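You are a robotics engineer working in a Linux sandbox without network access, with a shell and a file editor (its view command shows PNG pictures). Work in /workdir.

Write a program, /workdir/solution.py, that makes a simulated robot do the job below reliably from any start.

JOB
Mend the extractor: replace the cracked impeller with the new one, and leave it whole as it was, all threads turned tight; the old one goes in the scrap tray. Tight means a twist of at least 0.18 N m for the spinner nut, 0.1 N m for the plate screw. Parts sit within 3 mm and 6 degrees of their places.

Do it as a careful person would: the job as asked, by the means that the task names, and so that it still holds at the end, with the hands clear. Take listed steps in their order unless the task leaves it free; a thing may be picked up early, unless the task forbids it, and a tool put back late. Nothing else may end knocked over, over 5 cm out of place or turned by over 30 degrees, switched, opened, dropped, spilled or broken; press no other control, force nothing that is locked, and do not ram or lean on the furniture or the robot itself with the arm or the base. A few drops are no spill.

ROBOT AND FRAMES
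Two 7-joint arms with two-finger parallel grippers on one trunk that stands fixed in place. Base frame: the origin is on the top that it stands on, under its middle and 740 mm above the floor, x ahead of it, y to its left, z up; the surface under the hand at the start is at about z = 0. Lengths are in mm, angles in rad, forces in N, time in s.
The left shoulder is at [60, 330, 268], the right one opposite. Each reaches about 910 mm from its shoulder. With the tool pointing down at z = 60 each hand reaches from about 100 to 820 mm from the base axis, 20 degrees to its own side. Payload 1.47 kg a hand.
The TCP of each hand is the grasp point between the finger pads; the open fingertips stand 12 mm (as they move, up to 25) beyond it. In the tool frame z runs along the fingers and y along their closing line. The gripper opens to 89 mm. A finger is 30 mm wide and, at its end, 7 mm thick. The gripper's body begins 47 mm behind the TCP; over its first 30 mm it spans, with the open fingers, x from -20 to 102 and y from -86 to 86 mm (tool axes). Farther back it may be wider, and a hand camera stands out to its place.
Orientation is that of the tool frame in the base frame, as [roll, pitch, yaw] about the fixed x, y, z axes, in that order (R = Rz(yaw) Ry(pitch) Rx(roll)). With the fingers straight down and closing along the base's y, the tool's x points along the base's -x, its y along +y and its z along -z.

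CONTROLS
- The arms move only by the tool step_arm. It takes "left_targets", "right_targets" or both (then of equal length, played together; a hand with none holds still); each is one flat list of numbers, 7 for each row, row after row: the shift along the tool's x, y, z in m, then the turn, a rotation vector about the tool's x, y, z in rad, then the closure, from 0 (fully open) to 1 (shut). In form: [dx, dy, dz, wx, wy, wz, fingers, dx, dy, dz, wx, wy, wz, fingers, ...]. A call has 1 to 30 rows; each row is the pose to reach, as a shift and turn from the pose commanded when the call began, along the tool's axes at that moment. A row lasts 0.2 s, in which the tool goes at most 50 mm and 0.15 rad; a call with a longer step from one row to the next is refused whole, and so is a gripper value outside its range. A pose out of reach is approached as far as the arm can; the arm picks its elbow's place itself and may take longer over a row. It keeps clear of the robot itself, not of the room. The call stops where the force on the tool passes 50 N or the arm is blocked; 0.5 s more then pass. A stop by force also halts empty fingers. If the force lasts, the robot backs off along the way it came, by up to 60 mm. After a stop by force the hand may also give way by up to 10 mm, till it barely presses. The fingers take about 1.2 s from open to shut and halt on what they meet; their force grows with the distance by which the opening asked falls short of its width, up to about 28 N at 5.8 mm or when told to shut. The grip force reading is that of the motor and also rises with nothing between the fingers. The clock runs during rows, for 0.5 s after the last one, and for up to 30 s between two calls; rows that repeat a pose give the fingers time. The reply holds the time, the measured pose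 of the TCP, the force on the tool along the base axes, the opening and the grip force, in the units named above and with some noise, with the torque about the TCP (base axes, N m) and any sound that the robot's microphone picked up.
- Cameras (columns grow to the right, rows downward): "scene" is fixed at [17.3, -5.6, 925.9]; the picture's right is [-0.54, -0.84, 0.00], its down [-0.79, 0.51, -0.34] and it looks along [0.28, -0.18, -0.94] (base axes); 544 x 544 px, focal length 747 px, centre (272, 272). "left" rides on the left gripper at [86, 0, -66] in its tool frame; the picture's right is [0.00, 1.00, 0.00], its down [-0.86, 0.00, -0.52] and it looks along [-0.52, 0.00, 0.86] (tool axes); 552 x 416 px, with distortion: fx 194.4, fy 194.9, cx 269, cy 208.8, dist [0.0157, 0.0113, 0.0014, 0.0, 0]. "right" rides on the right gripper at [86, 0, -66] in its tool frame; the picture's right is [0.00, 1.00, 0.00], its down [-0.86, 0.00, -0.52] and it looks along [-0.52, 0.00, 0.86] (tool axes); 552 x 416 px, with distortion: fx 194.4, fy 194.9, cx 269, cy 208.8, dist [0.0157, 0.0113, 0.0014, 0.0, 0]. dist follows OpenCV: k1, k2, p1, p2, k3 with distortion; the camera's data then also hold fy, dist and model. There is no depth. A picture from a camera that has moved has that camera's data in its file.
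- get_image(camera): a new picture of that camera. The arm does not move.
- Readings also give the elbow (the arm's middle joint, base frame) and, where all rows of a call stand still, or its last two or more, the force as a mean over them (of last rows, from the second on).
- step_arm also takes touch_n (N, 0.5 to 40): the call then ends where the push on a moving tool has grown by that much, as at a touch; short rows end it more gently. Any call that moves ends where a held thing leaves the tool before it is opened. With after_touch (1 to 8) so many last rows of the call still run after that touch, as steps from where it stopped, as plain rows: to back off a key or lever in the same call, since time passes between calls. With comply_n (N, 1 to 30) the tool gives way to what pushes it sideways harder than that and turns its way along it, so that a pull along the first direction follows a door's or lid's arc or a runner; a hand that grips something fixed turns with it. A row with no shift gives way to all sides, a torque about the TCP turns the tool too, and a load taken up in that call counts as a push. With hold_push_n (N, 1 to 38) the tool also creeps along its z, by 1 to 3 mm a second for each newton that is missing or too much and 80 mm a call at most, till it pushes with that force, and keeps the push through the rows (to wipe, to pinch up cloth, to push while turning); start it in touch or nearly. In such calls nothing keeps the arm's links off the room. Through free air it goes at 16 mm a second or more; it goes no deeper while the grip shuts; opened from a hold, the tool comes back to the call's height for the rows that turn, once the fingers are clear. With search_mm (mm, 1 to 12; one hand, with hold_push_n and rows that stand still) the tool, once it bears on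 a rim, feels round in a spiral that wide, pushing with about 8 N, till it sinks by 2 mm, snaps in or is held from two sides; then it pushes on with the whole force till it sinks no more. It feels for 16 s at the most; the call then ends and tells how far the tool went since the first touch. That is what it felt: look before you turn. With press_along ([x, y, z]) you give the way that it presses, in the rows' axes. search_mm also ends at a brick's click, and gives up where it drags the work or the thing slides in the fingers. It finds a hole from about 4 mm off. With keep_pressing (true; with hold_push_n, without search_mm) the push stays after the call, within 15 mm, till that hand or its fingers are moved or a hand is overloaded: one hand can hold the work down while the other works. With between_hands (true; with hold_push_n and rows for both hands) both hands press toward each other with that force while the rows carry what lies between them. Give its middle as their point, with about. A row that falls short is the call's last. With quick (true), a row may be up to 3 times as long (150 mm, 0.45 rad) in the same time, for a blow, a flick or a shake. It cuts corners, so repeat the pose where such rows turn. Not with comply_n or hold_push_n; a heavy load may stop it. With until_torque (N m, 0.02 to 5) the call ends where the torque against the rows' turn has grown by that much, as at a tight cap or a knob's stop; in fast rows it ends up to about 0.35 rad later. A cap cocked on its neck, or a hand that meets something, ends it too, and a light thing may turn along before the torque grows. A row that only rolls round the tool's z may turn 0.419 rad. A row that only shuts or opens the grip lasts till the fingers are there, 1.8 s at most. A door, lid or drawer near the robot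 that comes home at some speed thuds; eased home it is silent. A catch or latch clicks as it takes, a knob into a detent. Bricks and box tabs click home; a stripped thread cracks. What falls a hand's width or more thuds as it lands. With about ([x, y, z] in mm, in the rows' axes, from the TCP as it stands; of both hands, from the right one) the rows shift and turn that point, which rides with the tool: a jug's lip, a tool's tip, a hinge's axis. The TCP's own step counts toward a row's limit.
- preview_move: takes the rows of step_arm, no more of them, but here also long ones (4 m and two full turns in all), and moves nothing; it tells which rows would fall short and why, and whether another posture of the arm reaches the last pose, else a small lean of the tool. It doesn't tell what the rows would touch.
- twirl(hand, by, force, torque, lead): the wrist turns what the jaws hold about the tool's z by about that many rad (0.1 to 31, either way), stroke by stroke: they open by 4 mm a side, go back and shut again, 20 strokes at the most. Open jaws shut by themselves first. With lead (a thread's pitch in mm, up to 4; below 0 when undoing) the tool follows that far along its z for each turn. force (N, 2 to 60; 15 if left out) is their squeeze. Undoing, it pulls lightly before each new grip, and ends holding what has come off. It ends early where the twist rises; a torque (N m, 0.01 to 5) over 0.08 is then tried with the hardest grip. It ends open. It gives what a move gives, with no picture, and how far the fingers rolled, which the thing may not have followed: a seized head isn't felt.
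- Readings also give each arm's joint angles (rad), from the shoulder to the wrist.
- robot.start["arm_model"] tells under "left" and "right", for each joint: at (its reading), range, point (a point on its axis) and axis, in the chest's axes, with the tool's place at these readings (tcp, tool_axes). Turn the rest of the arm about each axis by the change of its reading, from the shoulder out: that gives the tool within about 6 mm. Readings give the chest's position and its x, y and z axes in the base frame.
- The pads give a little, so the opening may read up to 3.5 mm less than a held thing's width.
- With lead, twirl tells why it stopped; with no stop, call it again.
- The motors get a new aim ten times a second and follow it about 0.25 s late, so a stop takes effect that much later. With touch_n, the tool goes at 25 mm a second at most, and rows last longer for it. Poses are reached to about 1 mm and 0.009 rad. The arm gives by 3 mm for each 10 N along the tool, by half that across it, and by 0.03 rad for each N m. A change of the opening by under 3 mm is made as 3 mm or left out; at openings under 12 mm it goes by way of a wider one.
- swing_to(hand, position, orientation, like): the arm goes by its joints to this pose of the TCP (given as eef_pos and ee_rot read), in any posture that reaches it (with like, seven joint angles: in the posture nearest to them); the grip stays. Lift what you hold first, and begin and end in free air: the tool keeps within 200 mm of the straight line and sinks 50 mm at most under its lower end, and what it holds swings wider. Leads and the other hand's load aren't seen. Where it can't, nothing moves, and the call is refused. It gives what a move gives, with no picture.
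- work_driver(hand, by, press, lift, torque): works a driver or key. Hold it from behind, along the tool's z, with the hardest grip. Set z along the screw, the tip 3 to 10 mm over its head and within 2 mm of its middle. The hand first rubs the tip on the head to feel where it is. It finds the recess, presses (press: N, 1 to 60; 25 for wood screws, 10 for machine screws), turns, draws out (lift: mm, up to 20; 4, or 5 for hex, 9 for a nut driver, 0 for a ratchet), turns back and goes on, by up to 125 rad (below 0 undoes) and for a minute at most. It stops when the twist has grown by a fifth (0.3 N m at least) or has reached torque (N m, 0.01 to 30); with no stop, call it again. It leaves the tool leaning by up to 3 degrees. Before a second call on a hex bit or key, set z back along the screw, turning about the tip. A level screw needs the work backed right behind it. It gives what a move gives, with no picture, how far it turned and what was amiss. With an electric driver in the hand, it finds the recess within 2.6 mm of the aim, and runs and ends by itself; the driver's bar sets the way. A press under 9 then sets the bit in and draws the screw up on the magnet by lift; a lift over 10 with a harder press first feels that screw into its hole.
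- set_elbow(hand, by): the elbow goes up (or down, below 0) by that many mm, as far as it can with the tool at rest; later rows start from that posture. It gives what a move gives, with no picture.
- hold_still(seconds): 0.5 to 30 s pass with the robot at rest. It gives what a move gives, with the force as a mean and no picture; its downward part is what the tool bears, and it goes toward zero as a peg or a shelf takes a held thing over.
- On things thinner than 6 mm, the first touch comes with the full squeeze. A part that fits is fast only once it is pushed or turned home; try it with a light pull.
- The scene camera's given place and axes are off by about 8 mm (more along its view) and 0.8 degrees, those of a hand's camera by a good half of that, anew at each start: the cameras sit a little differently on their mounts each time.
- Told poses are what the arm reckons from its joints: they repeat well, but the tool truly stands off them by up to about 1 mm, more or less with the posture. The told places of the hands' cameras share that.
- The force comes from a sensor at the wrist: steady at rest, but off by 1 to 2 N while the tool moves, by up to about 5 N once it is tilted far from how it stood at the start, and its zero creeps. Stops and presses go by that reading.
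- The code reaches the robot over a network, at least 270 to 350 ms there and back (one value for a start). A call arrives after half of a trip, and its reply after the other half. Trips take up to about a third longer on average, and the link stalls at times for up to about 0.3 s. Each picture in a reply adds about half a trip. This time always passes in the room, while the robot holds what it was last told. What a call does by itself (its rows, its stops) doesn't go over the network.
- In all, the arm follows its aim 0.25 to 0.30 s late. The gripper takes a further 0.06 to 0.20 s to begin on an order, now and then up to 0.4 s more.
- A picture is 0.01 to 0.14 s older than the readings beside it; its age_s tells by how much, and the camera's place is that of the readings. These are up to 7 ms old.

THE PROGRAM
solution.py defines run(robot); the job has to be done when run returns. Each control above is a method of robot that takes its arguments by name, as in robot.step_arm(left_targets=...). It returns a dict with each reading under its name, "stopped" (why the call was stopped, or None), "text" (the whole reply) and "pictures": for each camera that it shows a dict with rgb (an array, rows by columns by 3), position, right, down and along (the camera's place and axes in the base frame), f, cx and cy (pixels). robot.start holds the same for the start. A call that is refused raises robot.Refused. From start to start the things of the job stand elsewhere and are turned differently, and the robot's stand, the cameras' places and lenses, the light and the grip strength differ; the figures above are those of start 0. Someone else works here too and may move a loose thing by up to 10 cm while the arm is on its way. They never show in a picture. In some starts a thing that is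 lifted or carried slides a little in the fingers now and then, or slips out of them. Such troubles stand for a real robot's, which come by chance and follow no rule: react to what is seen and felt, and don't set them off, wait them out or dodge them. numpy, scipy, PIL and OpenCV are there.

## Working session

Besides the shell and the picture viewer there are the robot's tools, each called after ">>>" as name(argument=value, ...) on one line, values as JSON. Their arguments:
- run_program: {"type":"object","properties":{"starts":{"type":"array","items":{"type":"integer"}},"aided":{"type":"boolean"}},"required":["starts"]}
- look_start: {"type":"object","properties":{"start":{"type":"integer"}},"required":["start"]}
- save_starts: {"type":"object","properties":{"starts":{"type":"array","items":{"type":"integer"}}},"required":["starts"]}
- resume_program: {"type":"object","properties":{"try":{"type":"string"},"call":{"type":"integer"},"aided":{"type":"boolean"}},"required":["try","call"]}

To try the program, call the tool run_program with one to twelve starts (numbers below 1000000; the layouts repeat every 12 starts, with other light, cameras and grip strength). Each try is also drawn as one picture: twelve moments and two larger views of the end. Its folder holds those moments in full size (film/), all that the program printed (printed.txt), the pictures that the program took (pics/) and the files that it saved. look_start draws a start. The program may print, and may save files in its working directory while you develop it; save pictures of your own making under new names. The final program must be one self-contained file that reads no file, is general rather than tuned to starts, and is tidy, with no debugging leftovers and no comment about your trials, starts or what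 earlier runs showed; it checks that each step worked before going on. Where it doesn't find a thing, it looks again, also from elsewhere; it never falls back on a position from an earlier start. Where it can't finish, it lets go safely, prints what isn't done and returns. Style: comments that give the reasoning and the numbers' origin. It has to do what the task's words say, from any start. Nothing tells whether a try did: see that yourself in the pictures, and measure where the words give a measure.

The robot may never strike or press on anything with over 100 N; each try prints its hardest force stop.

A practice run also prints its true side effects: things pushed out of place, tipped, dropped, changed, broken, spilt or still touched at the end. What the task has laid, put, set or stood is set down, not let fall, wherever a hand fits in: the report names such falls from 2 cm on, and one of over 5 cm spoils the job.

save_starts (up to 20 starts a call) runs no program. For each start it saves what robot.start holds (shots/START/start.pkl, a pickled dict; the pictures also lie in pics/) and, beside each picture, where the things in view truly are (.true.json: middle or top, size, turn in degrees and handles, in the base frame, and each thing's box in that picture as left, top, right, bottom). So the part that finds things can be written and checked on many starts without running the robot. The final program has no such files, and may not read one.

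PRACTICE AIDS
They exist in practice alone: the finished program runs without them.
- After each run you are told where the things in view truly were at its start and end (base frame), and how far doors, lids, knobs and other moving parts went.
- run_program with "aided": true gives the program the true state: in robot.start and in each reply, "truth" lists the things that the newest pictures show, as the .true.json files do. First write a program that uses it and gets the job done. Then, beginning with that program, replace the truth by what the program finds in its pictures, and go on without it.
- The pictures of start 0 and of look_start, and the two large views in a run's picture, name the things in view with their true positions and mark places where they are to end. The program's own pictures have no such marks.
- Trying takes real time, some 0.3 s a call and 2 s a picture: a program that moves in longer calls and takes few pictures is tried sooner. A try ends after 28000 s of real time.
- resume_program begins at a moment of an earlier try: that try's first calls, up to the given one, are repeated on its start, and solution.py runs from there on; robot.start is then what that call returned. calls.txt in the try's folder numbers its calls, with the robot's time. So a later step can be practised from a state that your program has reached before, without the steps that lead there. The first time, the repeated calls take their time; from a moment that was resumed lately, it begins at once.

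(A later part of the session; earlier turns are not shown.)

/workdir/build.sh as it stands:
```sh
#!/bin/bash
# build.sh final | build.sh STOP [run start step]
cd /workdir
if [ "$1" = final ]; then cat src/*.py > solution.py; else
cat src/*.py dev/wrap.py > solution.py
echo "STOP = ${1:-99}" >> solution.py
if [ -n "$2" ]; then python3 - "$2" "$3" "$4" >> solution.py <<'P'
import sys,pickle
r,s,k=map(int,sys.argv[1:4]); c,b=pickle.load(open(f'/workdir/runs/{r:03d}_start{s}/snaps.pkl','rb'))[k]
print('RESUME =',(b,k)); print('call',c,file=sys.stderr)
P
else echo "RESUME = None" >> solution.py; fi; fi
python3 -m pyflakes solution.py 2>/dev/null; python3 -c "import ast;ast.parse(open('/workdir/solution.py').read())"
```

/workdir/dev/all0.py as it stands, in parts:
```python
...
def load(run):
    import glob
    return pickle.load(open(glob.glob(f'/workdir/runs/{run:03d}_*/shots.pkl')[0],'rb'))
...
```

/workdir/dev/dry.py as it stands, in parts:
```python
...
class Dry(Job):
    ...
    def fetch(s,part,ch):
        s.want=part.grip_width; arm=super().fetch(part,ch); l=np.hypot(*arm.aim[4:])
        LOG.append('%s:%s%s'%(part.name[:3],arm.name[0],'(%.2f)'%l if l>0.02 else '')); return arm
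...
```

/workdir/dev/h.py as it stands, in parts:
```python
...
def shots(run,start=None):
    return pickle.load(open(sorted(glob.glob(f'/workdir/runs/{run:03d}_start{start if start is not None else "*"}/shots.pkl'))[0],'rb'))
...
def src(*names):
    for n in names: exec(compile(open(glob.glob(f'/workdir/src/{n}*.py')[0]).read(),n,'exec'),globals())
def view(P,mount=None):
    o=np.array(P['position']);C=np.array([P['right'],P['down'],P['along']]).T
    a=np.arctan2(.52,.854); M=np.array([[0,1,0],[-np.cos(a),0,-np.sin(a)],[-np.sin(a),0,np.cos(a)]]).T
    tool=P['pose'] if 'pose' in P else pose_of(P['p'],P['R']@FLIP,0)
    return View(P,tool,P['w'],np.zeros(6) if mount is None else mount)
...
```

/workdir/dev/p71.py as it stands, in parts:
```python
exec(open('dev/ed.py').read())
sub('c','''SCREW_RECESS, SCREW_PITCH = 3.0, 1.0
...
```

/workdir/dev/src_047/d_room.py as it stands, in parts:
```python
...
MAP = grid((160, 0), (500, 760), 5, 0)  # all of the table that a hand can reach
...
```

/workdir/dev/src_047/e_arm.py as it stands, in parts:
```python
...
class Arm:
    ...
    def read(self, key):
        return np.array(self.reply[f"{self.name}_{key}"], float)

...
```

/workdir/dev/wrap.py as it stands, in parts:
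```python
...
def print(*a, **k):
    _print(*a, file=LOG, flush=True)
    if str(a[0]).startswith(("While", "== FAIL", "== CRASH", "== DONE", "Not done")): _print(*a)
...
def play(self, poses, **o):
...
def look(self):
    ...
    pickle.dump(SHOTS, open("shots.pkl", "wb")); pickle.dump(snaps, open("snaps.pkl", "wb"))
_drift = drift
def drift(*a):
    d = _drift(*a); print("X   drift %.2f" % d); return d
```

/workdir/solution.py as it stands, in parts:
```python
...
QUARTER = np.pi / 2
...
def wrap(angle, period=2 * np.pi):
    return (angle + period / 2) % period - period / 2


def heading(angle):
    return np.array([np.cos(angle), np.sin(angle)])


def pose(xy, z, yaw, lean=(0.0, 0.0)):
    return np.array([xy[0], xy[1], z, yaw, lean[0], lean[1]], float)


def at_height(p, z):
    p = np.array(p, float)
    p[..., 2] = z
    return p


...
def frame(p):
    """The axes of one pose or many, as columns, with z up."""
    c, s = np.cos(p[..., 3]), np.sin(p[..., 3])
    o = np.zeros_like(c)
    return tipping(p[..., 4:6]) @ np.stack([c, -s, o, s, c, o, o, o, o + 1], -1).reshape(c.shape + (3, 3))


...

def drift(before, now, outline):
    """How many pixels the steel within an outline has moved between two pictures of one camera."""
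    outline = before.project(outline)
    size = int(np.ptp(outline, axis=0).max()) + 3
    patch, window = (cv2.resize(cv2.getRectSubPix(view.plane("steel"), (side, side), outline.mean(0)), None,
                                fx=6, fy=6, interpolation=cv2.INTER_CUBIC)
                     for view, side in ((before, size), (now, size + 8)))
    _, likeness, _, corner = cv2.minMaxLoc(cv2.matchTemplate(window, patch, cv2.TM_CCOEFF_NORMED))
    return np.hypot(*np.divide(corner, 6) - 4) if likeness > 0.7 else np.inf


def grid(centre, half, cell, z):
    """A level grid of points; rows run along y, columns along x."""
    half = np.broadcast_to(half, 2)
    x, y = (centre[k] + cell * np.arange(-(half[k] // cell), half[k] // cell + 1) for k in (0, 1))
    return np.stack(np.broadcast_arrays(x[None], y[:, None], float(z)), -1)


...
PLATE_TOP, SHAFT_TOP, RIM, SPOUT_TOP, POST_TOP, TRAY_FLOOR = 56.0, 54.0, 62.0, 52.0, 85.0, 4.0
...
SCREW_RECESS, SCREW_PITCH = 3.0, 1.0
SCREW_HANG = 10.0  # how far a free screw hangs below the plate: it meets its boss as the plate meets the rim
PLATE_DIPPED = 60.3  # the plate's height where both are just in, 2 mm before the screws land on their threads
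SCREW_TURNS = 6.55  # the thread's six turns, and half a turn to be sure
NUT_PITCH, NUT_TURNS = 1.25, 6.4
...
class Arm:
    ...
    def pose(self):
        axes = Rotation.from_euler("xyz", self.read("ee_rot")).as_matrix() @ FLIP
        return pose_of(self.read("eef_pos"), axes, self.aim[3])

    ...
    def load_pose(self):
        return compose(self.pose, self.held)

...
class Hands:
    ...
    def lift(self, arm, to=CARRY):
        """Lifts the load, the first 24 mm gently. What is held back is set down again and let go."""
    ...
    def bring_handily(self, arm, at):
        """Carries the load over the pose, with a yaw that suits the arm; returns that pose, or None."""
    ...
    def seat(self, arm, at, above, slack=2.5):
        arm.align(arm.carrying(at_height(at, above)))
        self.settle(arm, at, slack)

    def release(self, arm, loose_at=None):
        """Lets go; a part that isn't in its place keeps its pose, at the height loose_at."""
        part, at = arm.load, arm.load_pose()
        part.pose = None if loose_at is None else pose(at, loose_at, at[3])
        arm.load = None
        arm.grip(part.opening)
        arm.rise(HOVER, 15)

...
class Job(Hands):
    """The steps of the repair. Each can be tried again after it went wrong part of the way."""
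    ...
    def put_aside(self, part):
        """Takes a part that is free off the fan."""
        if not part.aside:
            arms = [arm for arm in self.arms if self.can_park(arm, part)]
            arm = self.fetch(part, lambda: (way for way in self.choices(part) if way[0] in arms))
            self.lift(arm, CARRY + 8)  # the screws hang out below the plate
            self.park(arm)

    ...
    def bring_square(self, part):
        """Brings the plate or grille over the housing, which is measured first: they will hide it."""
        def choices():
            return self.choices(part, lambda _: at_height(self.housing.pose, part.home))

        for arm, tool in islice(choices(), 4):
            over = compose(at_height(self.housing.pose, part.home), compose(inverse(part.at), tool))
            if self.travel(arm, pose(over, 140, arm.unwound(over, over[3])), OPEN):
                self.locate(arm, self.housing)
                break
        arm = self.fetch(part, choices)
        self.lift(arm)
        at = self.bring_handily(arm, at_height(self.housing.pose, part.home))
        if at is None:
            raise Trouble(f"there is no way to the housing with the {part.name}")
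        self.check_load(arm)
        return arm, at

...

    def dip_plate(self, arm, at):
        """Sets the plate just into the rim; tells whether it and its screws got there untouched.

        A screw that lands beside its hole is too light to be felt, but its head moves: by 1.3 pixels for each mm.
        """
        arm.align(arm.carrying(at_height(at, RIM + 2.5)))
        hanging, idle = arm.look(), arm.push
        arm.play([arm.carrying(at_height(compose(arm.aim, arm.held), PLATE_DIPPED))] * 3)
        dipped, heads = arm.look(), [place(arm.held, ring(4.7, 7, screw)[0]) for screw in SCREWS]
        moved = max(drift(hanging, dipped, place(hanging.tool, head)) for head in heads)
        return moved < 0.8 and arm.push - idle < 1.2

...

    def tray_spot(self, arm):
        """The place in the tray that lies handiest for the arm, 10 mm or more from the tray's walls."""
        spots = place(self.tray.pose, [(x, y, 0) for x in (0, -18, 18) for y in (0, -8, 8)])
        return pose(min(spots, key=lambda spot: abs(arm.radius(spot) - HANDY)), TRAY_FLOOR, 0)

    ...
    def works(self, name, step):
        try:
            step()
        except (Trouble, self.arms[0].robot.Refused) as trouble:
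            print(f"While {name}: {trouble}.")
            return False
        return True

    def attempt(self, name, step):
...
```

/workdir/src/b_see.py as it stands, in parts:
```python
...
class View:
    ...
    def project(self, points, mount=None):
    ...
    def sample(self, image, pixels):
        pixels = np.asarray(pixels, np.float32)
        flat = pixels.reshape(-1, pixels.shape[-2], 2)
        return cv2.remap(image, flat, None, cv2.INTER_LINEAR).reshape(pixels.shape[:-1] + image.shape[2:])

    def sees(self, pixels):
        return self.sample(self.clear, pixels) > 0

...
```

View /workdir/v1.png

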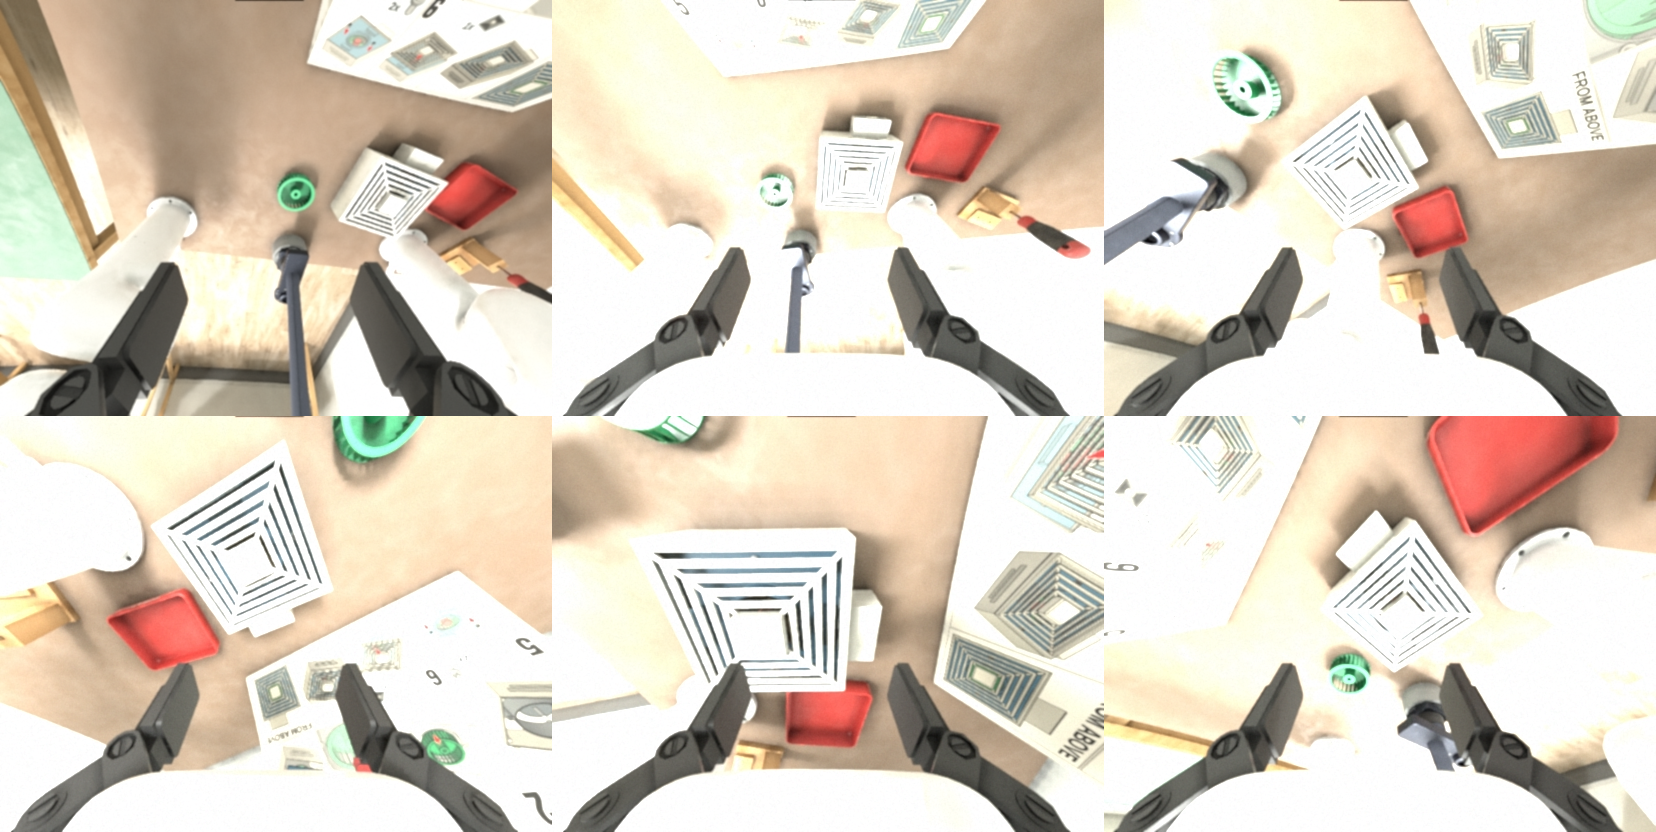

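```bash
cd /workdir; cat src/d_room.py
```

```text
# ---------------------------------------------------------------------------------- the room

MAP = grid((160, 0), (500, 760), 5, 0)  # all of the table that a hand can reach
EASEL = (210.0, 193.0, 265.0)  # the leaflet's easel: half width, depth, height


def table_map(views):
    """Which cells of MAP show bare table, and which were seen at all.

    The table's colour is the commonest one ahead of the robot. Ratios of colours stay the same
    in shadow, and tell it from the stand and everything white. The floor is much like it, so the
    map ends where the smooth area does: at the step in brightness along the table's edges.
    """
    ahead = (MAP[..., 0] > 100) & (MAP[..., 0] < 340) & (np.abs(MAP[..., 1]) < 450)
    seen, bare, smooth = np.zeros((3, *MAP.shape[:2]))
    for view in views:
        pixels = view.project(MAP)
        visible = view.sees(pixels)
        image = np.log(cv2.GaussianBlur(view.rgb, (0, 0), 1.2) + 5)
        steps = view.sample(cv2.morphologyEx(image[..., 1], cv2.MORPH_GRADIENT, np.ones((5, 5))), pixels)
        red, green, blue = np.moveaxis(view.sample(image, pixels), -1, 0)
        colour = np.stack([red - green, green - blue, green], -1)
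        off = colour - np.median(colour[visible & ahead], 0)
        alike = visible & np.all(np.abs(off - [0.01, 0.01, -0.25]) < [0.055, 0.08, 0.8], -1)
        seen += visible
        bare += alike
        smooth += alike & (steps < 0.09)

    def area(votes):  # a cell may be hidden from most sides
        cells = ndimage.binary_opening(votes >= np.maximum(0.3 * seen, 1), np.ones((4, 4)))
        labels, _ = ndimage.label(cells)
        return np.isin(labels, labels[ahead & cells])

    core = area(smooth)
    rows, columns = (np.flatnonzero(core.sum(axis) > 35) for axis in (1, 0))
    bounds = np.zeros_like(core)
    bounds[rows[0]:rows[-1] + 1, columns[0]:columns[-1] + 1] = True
    return area(bare * bounds), seen > 0


def find_easel(table, seen):
    """The middle of the easel's front foot, with yaw pointing to its back, and the match's score.

    In the table map it is the one straight-edged blank of its width with table on three sides.
    """
    signs = np.where(table, -1, 1).astype(np.float32) * seen
    spots = grid((0, 0), 260, 5, 0)
    best = (0.0, None)
    for yaw in np.arange(0, 2 * np.pi, 0.04):
        x, y = np.moveaxis(np.abs((spots @ frame(pose((0, 0), 0, yaw)))[..., :2] - [40, 0]), -1, 0)
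        inside = (x < 40) & (y < EASEL[0])
        front = ~inside & (y < EASEL[0]) & (x < 70) & (spots[..., :2] @ heading(yaw) < 0)
        ends = (x < 40) & (y >= EASEL[0]) & (y < EASEL[0] + 40)
        shape = inside / inside.sum() - 0.6 * front / front.sum() - 0.4 * ends / ends.sum()
        match = cv2.filter2D(signs, -1, shape.astype(np.float32) / 2, borderType=cv2.BORDER_CONSTANT)
        cell = np.unravel_index(match.argmax(), match.shape)
        if match[cell] > best[0]:
            best = (float(match[cell]), pose(MAP[cell], 0, yaw))
    return best[1], best[0]


def find_stand(views, stand):
    """The stand's pose, and in how many pictures the driver shows in it.

    The driver is the one upright thing that is red at its cap, dark below and red again at its
    collar. The stand's base then lies on that side of it where the pictures show most wood.
    """
    votes = 0
    for view in views:
        pixels = [view.project(MAP + [0, 0, z]) for z in (205, 160, 124)]
        cap, shank, collar = (view.sample(view.plane("red"), p) for p in pixels)
        dark = 110 + view.sample(view.plane("dark"), pixels[1])
        likeness = np.min([cap / 70, collar / 50, dark / 30, (30 - shank) / 20], 0).clip(0, 1) * view.sees(pixels[0])
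        votes += cv2.blur(cv2.dilate(cv2.blur(np.float32(likeness), (3, 3)), np.ones((4, 4), np.uint8)), (4, 4))
    bore = MAP[np.unravel_index(votes.argmax(), votes.shape)]
    base = grid((0, 0), stand.half - 5, 8, 12).reshape(-1, 3)

    def wood(at):
        pixels = [(view, view.project(place(at, base))) for view in views]
        return np.mean(np.concatenate([[0]] + [view.sample(view.plane("wood"), p)[view.sees(p)] for view, p in pixels]))

    poses = [compose(pose(bore, 0, yaw), pose(np.negative(BORE), 0, 0)) for yaw in np.arange(-np.pi, np.pi, 0.1)]
    return max(poses, key=wood), float(votes.max())


def find_spout(views, at):
    """Of the four quarter turns of the fan's pose, the one that puts the spout where the pictures show it."""
    x, y, half_x, half_y, top = SPOUT
    spots = grid((x, y + 8), (half_x + 14, half_y + 6), 3, top).reshape(-1, 3)
    out = np.max(np.abs(spots[:, :2] - [x, y]) - [half_x, half_y], 1)

    def contrast(turned):
        gains = [0]
        for view in views:
            pixels = view.project(place(turned, spots))
            white, seen = view.sample(view.plane("white"), pixels), view.sees(pixels)
            if seen.mean() > 0.8:
                gains.append(white[seen & (out < -4)].mean() - white[seen & (out > 4)].mean())
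        return np.mean(gains)

    return max((at + [0, 0, 0, k * QUARTER, 0, 0] for k in range(4)), key=contrast)


def hand_balls(width):
    """Balls (x, y, height over the TCP, radius) that fill the hand, its camera and the wrist."""
    side, tip = width / 2, 15 - finger_reach(width)
    return np.array([(0, s * y, z, r) for s in (-1, 1) for y, z, r in
                     ((side, tip, 15), (side + 8, 22, 16), (side + 22, 47, 22), (34, 85, 32))]
                    + [(0, 0, 78, 42), (0, 0, 125, 48), (0, 0, 175, 48), (0, 0, 235, 52),
                       (86, 0, 70, 22), (60, 0, 108, 18)], float)


def arm_balls(arm, poses, width):
    """Centres (pose, ball, xyz) and radii of balls on the hand and the forearm, and the arm's slack.

    The slack is how far each pose lies inside the arm's range, in mm or the like. The wrist
    stands 247 over the TCP and 76 toward the shoulder; upper arm and forearm are 298 and 351
    long. With the wrist under 150 from the shoulder the elbow is at its stop, and the arm then
    swings it out sideways, where these balls no longer tell where it is.
    """
    axes, hand = frame(poses), hand_balls(width)
    up = axes[..., 2]
    wrist = poses[:, :3] + 247 * up
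    out = (wrist - arm.shoulder) * [1, 1, 0]
    radius = np.linalg.norm(out, axis=1)
    out /= radius[:, None] + 1e-9
    azimuth = np.arctan2(out[:, 1], out[:, 0])
    wrist -= 76 * (out - np.sum(out * up, 1, keepdims=True) * up)
    offset = wrist - arm.shoulder
    span = np.linalg.norm(offset, axis=1)
    rise = (np.arctan2(offset[:, 2], np.sum(offset * out, 1))
            + np.arccos(np.clip((298 ** 2 + span ** 2 - 351 ** 2) / (2 * 298 * span), -1, 1)))
    elbow = arm.shoulder + 298 * (np.cos(rise)[:, None] * out + np.sin(rise)[:, None] * [0, 0, 1])
    forearm = wrist[:, None] + np.linspace(0, 1, 5)[:, None] * (elbow - wrist)[:, None]
    centres = np.concatenate([poses[:, None, :3] + hand[:, :3] @ axes.transpose(0, 2, 1), forearm], 1)
    twist = np.abs(poses[:, 3] - azimuth)
    slack = np.min([640 - span, 2 * (span - 150), 600 * (2.66 - rise), 100 * (3.3 - twist), 100 * (2.7 - np.abs(azimuth))], 0)
    return centres, np.r_[hand[:, 3], np.full(5, 58.0)], slack


def rod_distance(points, a, b):
    a, along = np.array(a, float), np.subtract(b, a)
    t = np.clip((points - a) @ along / (along @ along), 0, 1)
    return np.linalg.norm(points - a - t[..., None] * along, axis=-1)


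def base_distance(points, arm):
    return rod_distance(points, arm.shoulder * [1, 1, 0], arm.shoulder + [0, 0, 20]) - 66


class Room:
    """Everything that a hand or its load must keep clear of."""

    def __init__(self, arms, parts):
        self.arms, self.parts = arms, parts
        self.easel = self.table = None
        self.walls = (-np.inf, np.inf, np.inf)
        self.known_free = max(arm.aim[0] for arm in arms) + 50  # no wall stands where a hand started

    def survey(self, views):
        """Maps the table's top and the easel, once the parts are known."""
        self.easel, self.walls = None, (-np.inf, np.inf, np.inf)
        self.table, seen = table_map(views)
        hidden = self.distance(MAP) < 20
        easel, score = find_easel(self.table, seen & ~hidden)
        self.easel = easel if score > 0.72 else None
        x, y, _ = MAP[self.table].T
        self.walls = y.min(), y.max(), max(x.max(), self.known_free)  # one may stand at each edge
        self.table |= hidden & np.all((MAP >= [x.min(), y.min(), 0]) & (MAP <= [x.max(), y.max(), 0]), -1)

    def table_room(self, points):
        """How far the points lie inside the bare table."""
        cells = np.round((points[..., 1::-1] - MAP[0, 0, 1::-1]) / 5)
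        room = 5 * ndimage.distance_transform_edt(np.pad(self.table, 1))
        return ndimage.map_coordinates(room, np.moveaxis(cells + 1, -1, 0), order=0)

    def distance(self, points, near=None, bases=True):
        """From points to the nearest fixture or part, but for held parts and those stacked at near."""
        right, left, ahead = self.walls
        gaps = [points[..., 1] - right, left - points[..., 1], ahead - points[..., 0]]
        boxes = [(pose((0, 0), 0, 0), (-22, 0, 84, 45, 112))]  # the foot and plate of the robot's mast
        for part in self.parts:
            at, held = part.at, any(arm.load is part for arm in self.arms)
            if at is None or held:
                continue
            if near is None or cdist([at[:2]], np.atleast_2d(near)[:, :2]).min() > max(0.7 * part.half[0], 30):
                boxes += [(at, box) for box in part.boxes]
        for at, (x, y, half_x, half_y, top) in boxes:
            flat = points[..., :2] - at[:2]
            out = np.stack([np.abs(flat @ heading(at[3]) - x) - half_x,
                            np.abs(flat @ heading(at[3] + QUARTER) - y) - half_y, points[..., 2] - at[2] - top])
            gaps.append(np.linalg.norm(np.maximum(out, 0), axis=0) + np.minimum(out.max(0), 0))
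        if self.easel is not None:
            half, depth, height = EASEL
            flat = points[..., :2] - self.easel[:2]
            back, aside = flat @ heading(self.easel[3]), flat @ heading(self.easel[3] + QUARTER)
            over = (points[..., 2] * depth - back * height) / np.hypot(depth, height)
            gaps.append(np.max([np.abs(aside) - half, over, -back, points[..., 2] - height], 0) - 5)
        gaps.append(rod_distance(points, (0, 0, 100), (-150, 0, 800)) - 24)  # the mast's pole
        gaps += [base_distance(points, arm) for arm in self.arms if bases]
        return np.min(gaps, 0)

    def clearance(self, arm, poses, width, near=None, other=None, with_load=False):
        """How much room the arm has in each pose, with the other hand at rest or at (pose, width)."""
        poses = np.atleast_2d(poses)
        centres, radii, slack = arm_balls(arm, poses, width)
        if with_load and arm.load is not None:
            outline = place(arm.held, arm.load.outline)
            centres = np.concatenate([poses[:, None, :3] + outline @ frame(poses).transpose(0, 2, 1), centres], 1)
            radii = np.r_[np.zeros(len(outline)), radii]
        other_pose, other_width = other or (arm.other.rest, OPEN)
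        theirs, sizes, _ = arm_balls(arm.other, other_pose[None], other_width)
        # Its upper arm starts from a link that stands out toward the robot's middle.
        link = arm.other.shoulder + [*(80 * heading(arm.other.azimuth(other_pose) - arm.other.side * QUARTER)), 5]
        theirs = np.vstack([theirs[0], np.linspace(link, theirs[0, -1], 4)])
        between = cdist(centres.reshape(-1, 3), theirs) - np.r_[sizes, np.full(4, 60)]
        own = base_distance(centres, arm)
        own[:, -5:] = np.inf  # the forearm folds over its own base as far as the elbow's stop lets it
        gaps = np.min([self.distance(centres, near, bases=False), own, base_distance(centres, arm.other),
                       between.min(1).reshape(own.shape)], 0) - radii
        return np.minimum(gaps.min(1), slack)

    def routes(self, arm, start, goal, width, other):
        """Clear ways past the other hand at (pose, width) as lists of corners, the quickest first; low ones for a load."""
        def room(poses):
            return self.clearance(arm, poses, width, other=other, with_load=True).min()

        margin = min(12.0, room([start, goal]) - 1)
        low, top = sorted([start[2], goal[2]])
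        levels = [top] + [z for z in np.arange(100, 420, 40.0) if z > low and abs(z - top) > 10]
        ways = [[start, goal], [start, at_height(start, goal[2]), goal], [start, at_height(goal, start[2]), goal]]
        widest = max(abs(start[1]), abs(goal[1]), 330)
        for z in levels:
            ends = at_height(start, z), at_height(goal, z)
            ways.append([start, *ends, goal])
            for x in (150, 230, 310, 390):
                for y in np.arange(-480.0, 481, 80):
                    if abs(y) <= widest:
                        for yaw in ((start[3] + goal[3]) / 2, arm.azimuth((x, y))):
                            ways.append([start, ends[0], pose((x, y), z, yaw), ends[1], goal])

        def cost(way):
            steps = np.diff(way, axis=0)
            rows = np.maximum(np.linalg.norm(steps[:, :3], axis=1) / 40, np.linalg.norm(steps[:, 3:], axis=1) / 0.14)
            return np.sum(rows + 1.5 * (rows > 0)) + (way[1][2] / 15 if arm.load is not None and len(way) > 3 else 0)

        for way in sorted(ways, key=cost):
            if room(way) >= margin and room(polyline(way, 15, 0.15)) >= margin:
                yield way

    def free_spots(self, arm, part, near, turn):
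        """Poses for the part on bare table, within the arm's easy reach, nearest to near first.

        turn is the part's yaw in the hand, which faces away from its shoulder, more or less.
        """
        spots = MAP[::4, ::4].reshape(-1, 3)
        reach = arm.radius(spots.T)
        spots = spots[(reach > 220) & (reach < 620) & (spots[:, 0] > 80) & (self.table_room(spots) > 50)]
        poses = np.array([pose(spot, 0, arm.azimuth(spot) + turn + aside) for spot in spots for aside in (0, 0.5, -0.5)])
        poses = poses.reshape(-1, 6)
        cover = np.vstack([part.outline, part.outline / 2, [(0, 0, 0)]])
        cover = poses[:, None, :3] + cover @ frame(poses).transpose(0, 2, 1)
        room = np.minimum(self.table_room(cover), self.distance(cover)).min(1, initial=40)
        cost = np.linalg.norm(poses[:, :2] - near[:2], axis=1) - 6 * room
        for at in poses[np.argsort(cost + 1e4 * (room < 18), kind="stable")][:np.sum(room >= 18)]:
            tool = pose(at, part.grip_height, at[3] - turn)
            if self.clearance(arm, [tool, tool + [0, 0, 90, 0, 0, 0]], OPEN).min() > 20:
                yield at

    def slides(self, housing, margin):
        """Ways along which the fan can be slid, as lists of shifts from where it is, the shortest first."""
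        start, shifts = housing.pose, grid((0, 0), 200, 10, 0)
        outline = place(start, np.vstack([housing.outline, square(SPOUT[2:4], 0, 3)[0] + [*SPOUT[:2], 0]]))
        points = shifts[:, :, None] + outline
        room, first = self.distance(points, start).min(-1), (len(shifts) // 2,) * 2
        free = (room >= min(room[first] - 1, margin)) & (self.table_room(points) > 0).all(-1)
        ways = [[first]]
        for way in ways:
            yield [pose(shifts[cell], 0, 0) for cell in way]
            for step in ((0, 1), (1, 0), (0, -1), (-1, 0), (1, 1), (-1, 1), (1, -1), (-1, -1)):
                cell = tuple(np.clip(np.add(way[-1], step), 0, len(shifts) - 1))
                if free[cell] and cell != first:
                    free[cell] = False
                    ways.append([*way, cell])
```

```bash
cd /workdir; cat > dev/e88.py <<'P'
exec(open('dev/h.py').read()); src('a','b','c','d')
R=[]
for d in sorted(glob.glob('runs/0[34]*_start*')):
    try: S=pickle.load(open(d+'/shots.pkl','rb'))
    except Exception: continue
    if len(S)<4 or S[0].get('step')!=0: continue
    for cam in ('left','right'):
        P=next((P for P in S[:4] if P['cam']==cam),None)
        if P is None: continue
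        v=view(P); ahead=MAP[(MAP[...,0]>100)&(MAP[...,0]<340)&(np.abs(MAP[...,1])<450)]
        px=v.project(ahead); c=v.sample(v.rgb,px)[v.sees(px)]
        R.append((np.median(c[:,0]),(c.max(1)>250).mean(),d[5:],cam))
R.sort(); print(len(R)); print(np.percentile([r[0] for r in R],[0,2,10,50,90,98,100])); print(R[:4]); print(*['%d %.2f %s %s'%r for r in R[-10:]],sep='\n')
P
python3 dev/e88.py
```

```text
276
[112.72 121.07 131.73 148.03 165.47 177.97 253.69]
[(np.float32(112.7168), np.float64(0.0), '048_start158', 'right'), (np.float32(113.21875), np.float64(0.0), '039_start76', 'right'), (np.float32(116.68945), np.float64(0.0), '042_start101', 'right'), (np.float32(117.08789), np.float64(0.0), '044_start109', 'right')]
175 0.04 033_start25 left
175 0.09 046_start134 left
176 0.05 042_start107 left
177 0.08 035_start48 right
178 0.05 047_start144 left
178 0.05 039_start72 left
182 0.02 047_start154 right
188 0.07 046_start132 left
194 0.07 048_start156 left
253 0.64 048_start156 right
```

```bash
cd /workdir; cat > /tmp/ed.py <<'P'
exec(open('dev/ed.py').read())
between('g','    def dip_plate(self','    def tray_spot(','''    def centre_screws(self, arm):
        """Slides the plate over the table along a shrinking spiral, which sweeps its screws to their holes' middles.

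        They stand up to 2 mm off there, and one that hangs over 1.5 mm off misses its boss and topples.
        """
        spiral = np.zeros((84, 6))
        spiral[:, :2] = (np.linspace(3.6, 0.5, 84) * heading(np.arange(84) * QUARTER / 2)).T
        arm.play([*(arm.aim + spiral), arm.aim, arm.aim])

    def put_on_plate(self):
        if self.plate.pose is not None:
            arm, at = self.bring_square(self.plate)
            self.seat(arm, at, RIM + 2.5, 2)
            self.release(arm)

''')
sub('g','''        arm = self.fetch(part, choices)
        self.lift(arm)
        at = self.bring_handily(arm, at_height(self.housing.pose, part.home))''','''        arm = self.fetch(part, choices)
        if part is self.plate and part.aside:
            self.centre_screws(arm)
        self.lift(arm)
        at = self.bring_handily(arm, at_height(self.housing.pose, part.home))''')
sub('c','''PLATE_DIPPED = 60.3  # the plate's height where both are just in, 2 mm before the screws land on their threads
''','')
sub('c',"below the plate: it meets its boss as the plate meets the rim","below the plate")
between('b','def drift(before','def grid(centre','')
s=open('dev/wrap.py').read(); open('dev/wrap.py','w').write(s[:s.index('_drift = drift')])
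P
python3 /tmp/ed.py; cat > dev/x_seat5.py <<'P'

def XT(arm, tag):
    arm.look(); tr = list(STATE["last"]["truth"])
    if sum(t["name"] == "plate screw" for t in tr) < 2: tr += arm.robot.get_image(camera=arm.other.name)["truth"] + arm.robot.get_image(camera="scene")["truth"]
    H = STATE["job"].housing.pose
    sc = sorted({tuple(int(v) for v in ((np.r_[t["centre"]] - H[:3]) @ frame(H)).round()) + (t["tilt"],) for t in tr if t["name"] == "plate screw" and "centre" in t}, reverse=True)
    pl = [(t["centre"][2] - 7, t["tilt"]) for t in tr if t["name"] == "inlet plate" and "centre" in t][:1]
    print("X   %-8s" % tag, sc, pl); return max([s[3] for s in sc] + [99 * (s[2] < 55) for s in sc] + [0])
_settle = Job.settle
def settle_(self, arm, at, slack=2.5):
    if arm.load is self.plate: arm.look(); print("X   hover", (arm.load_pose() - at)[:2])
    return _settle(self, arm, at, slack)
Job.settle = settle_
_centre = Job.centre_screws
def centre_(self, arm):
    arm.look(); _centre(self, arm); arm.look()
Job.centre_screws = centre_
def xplate(job):
    STATE["job"] = job
    for k in range(7):
        print("X trial", k)
        if not job.attempt("x on", job.put_on_plate): return
        arm = next(a for a in job.arms if np.linalg.norm(a.aim[:2] - job.housing.pose[:2]) < 40)
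        if XT(arm, "END") > 28 or k == 6: return
        if not job.attempt("x off", lambda: job.put_aside(job.plate)): return
_steps = Job.steps
Job.steps = lambda self: _steps(self)[:4] + [("xseat", lambda: xplate(self))]
_attempt = Job.attempt
Job.attempt = lambda self, name, step: self.works(name, step) if name == "xseat" else _attempt(self, name, step)
P
./build.sh 99; cat dev/x_seat5.py >> solution.py; timeout 200 python3 dev/dry.py 42 96; python3 -c "import ast;ast.parse(open('solution.py').read())"
```

```text
96 0 ok cpu 5 gri:l @320,160 dri:r q3 q3 pla:l @400,360 nut:r @340,-60 old:l(0.12) new:l nut:l pla:l dri:r q3 q3 gri:l
```

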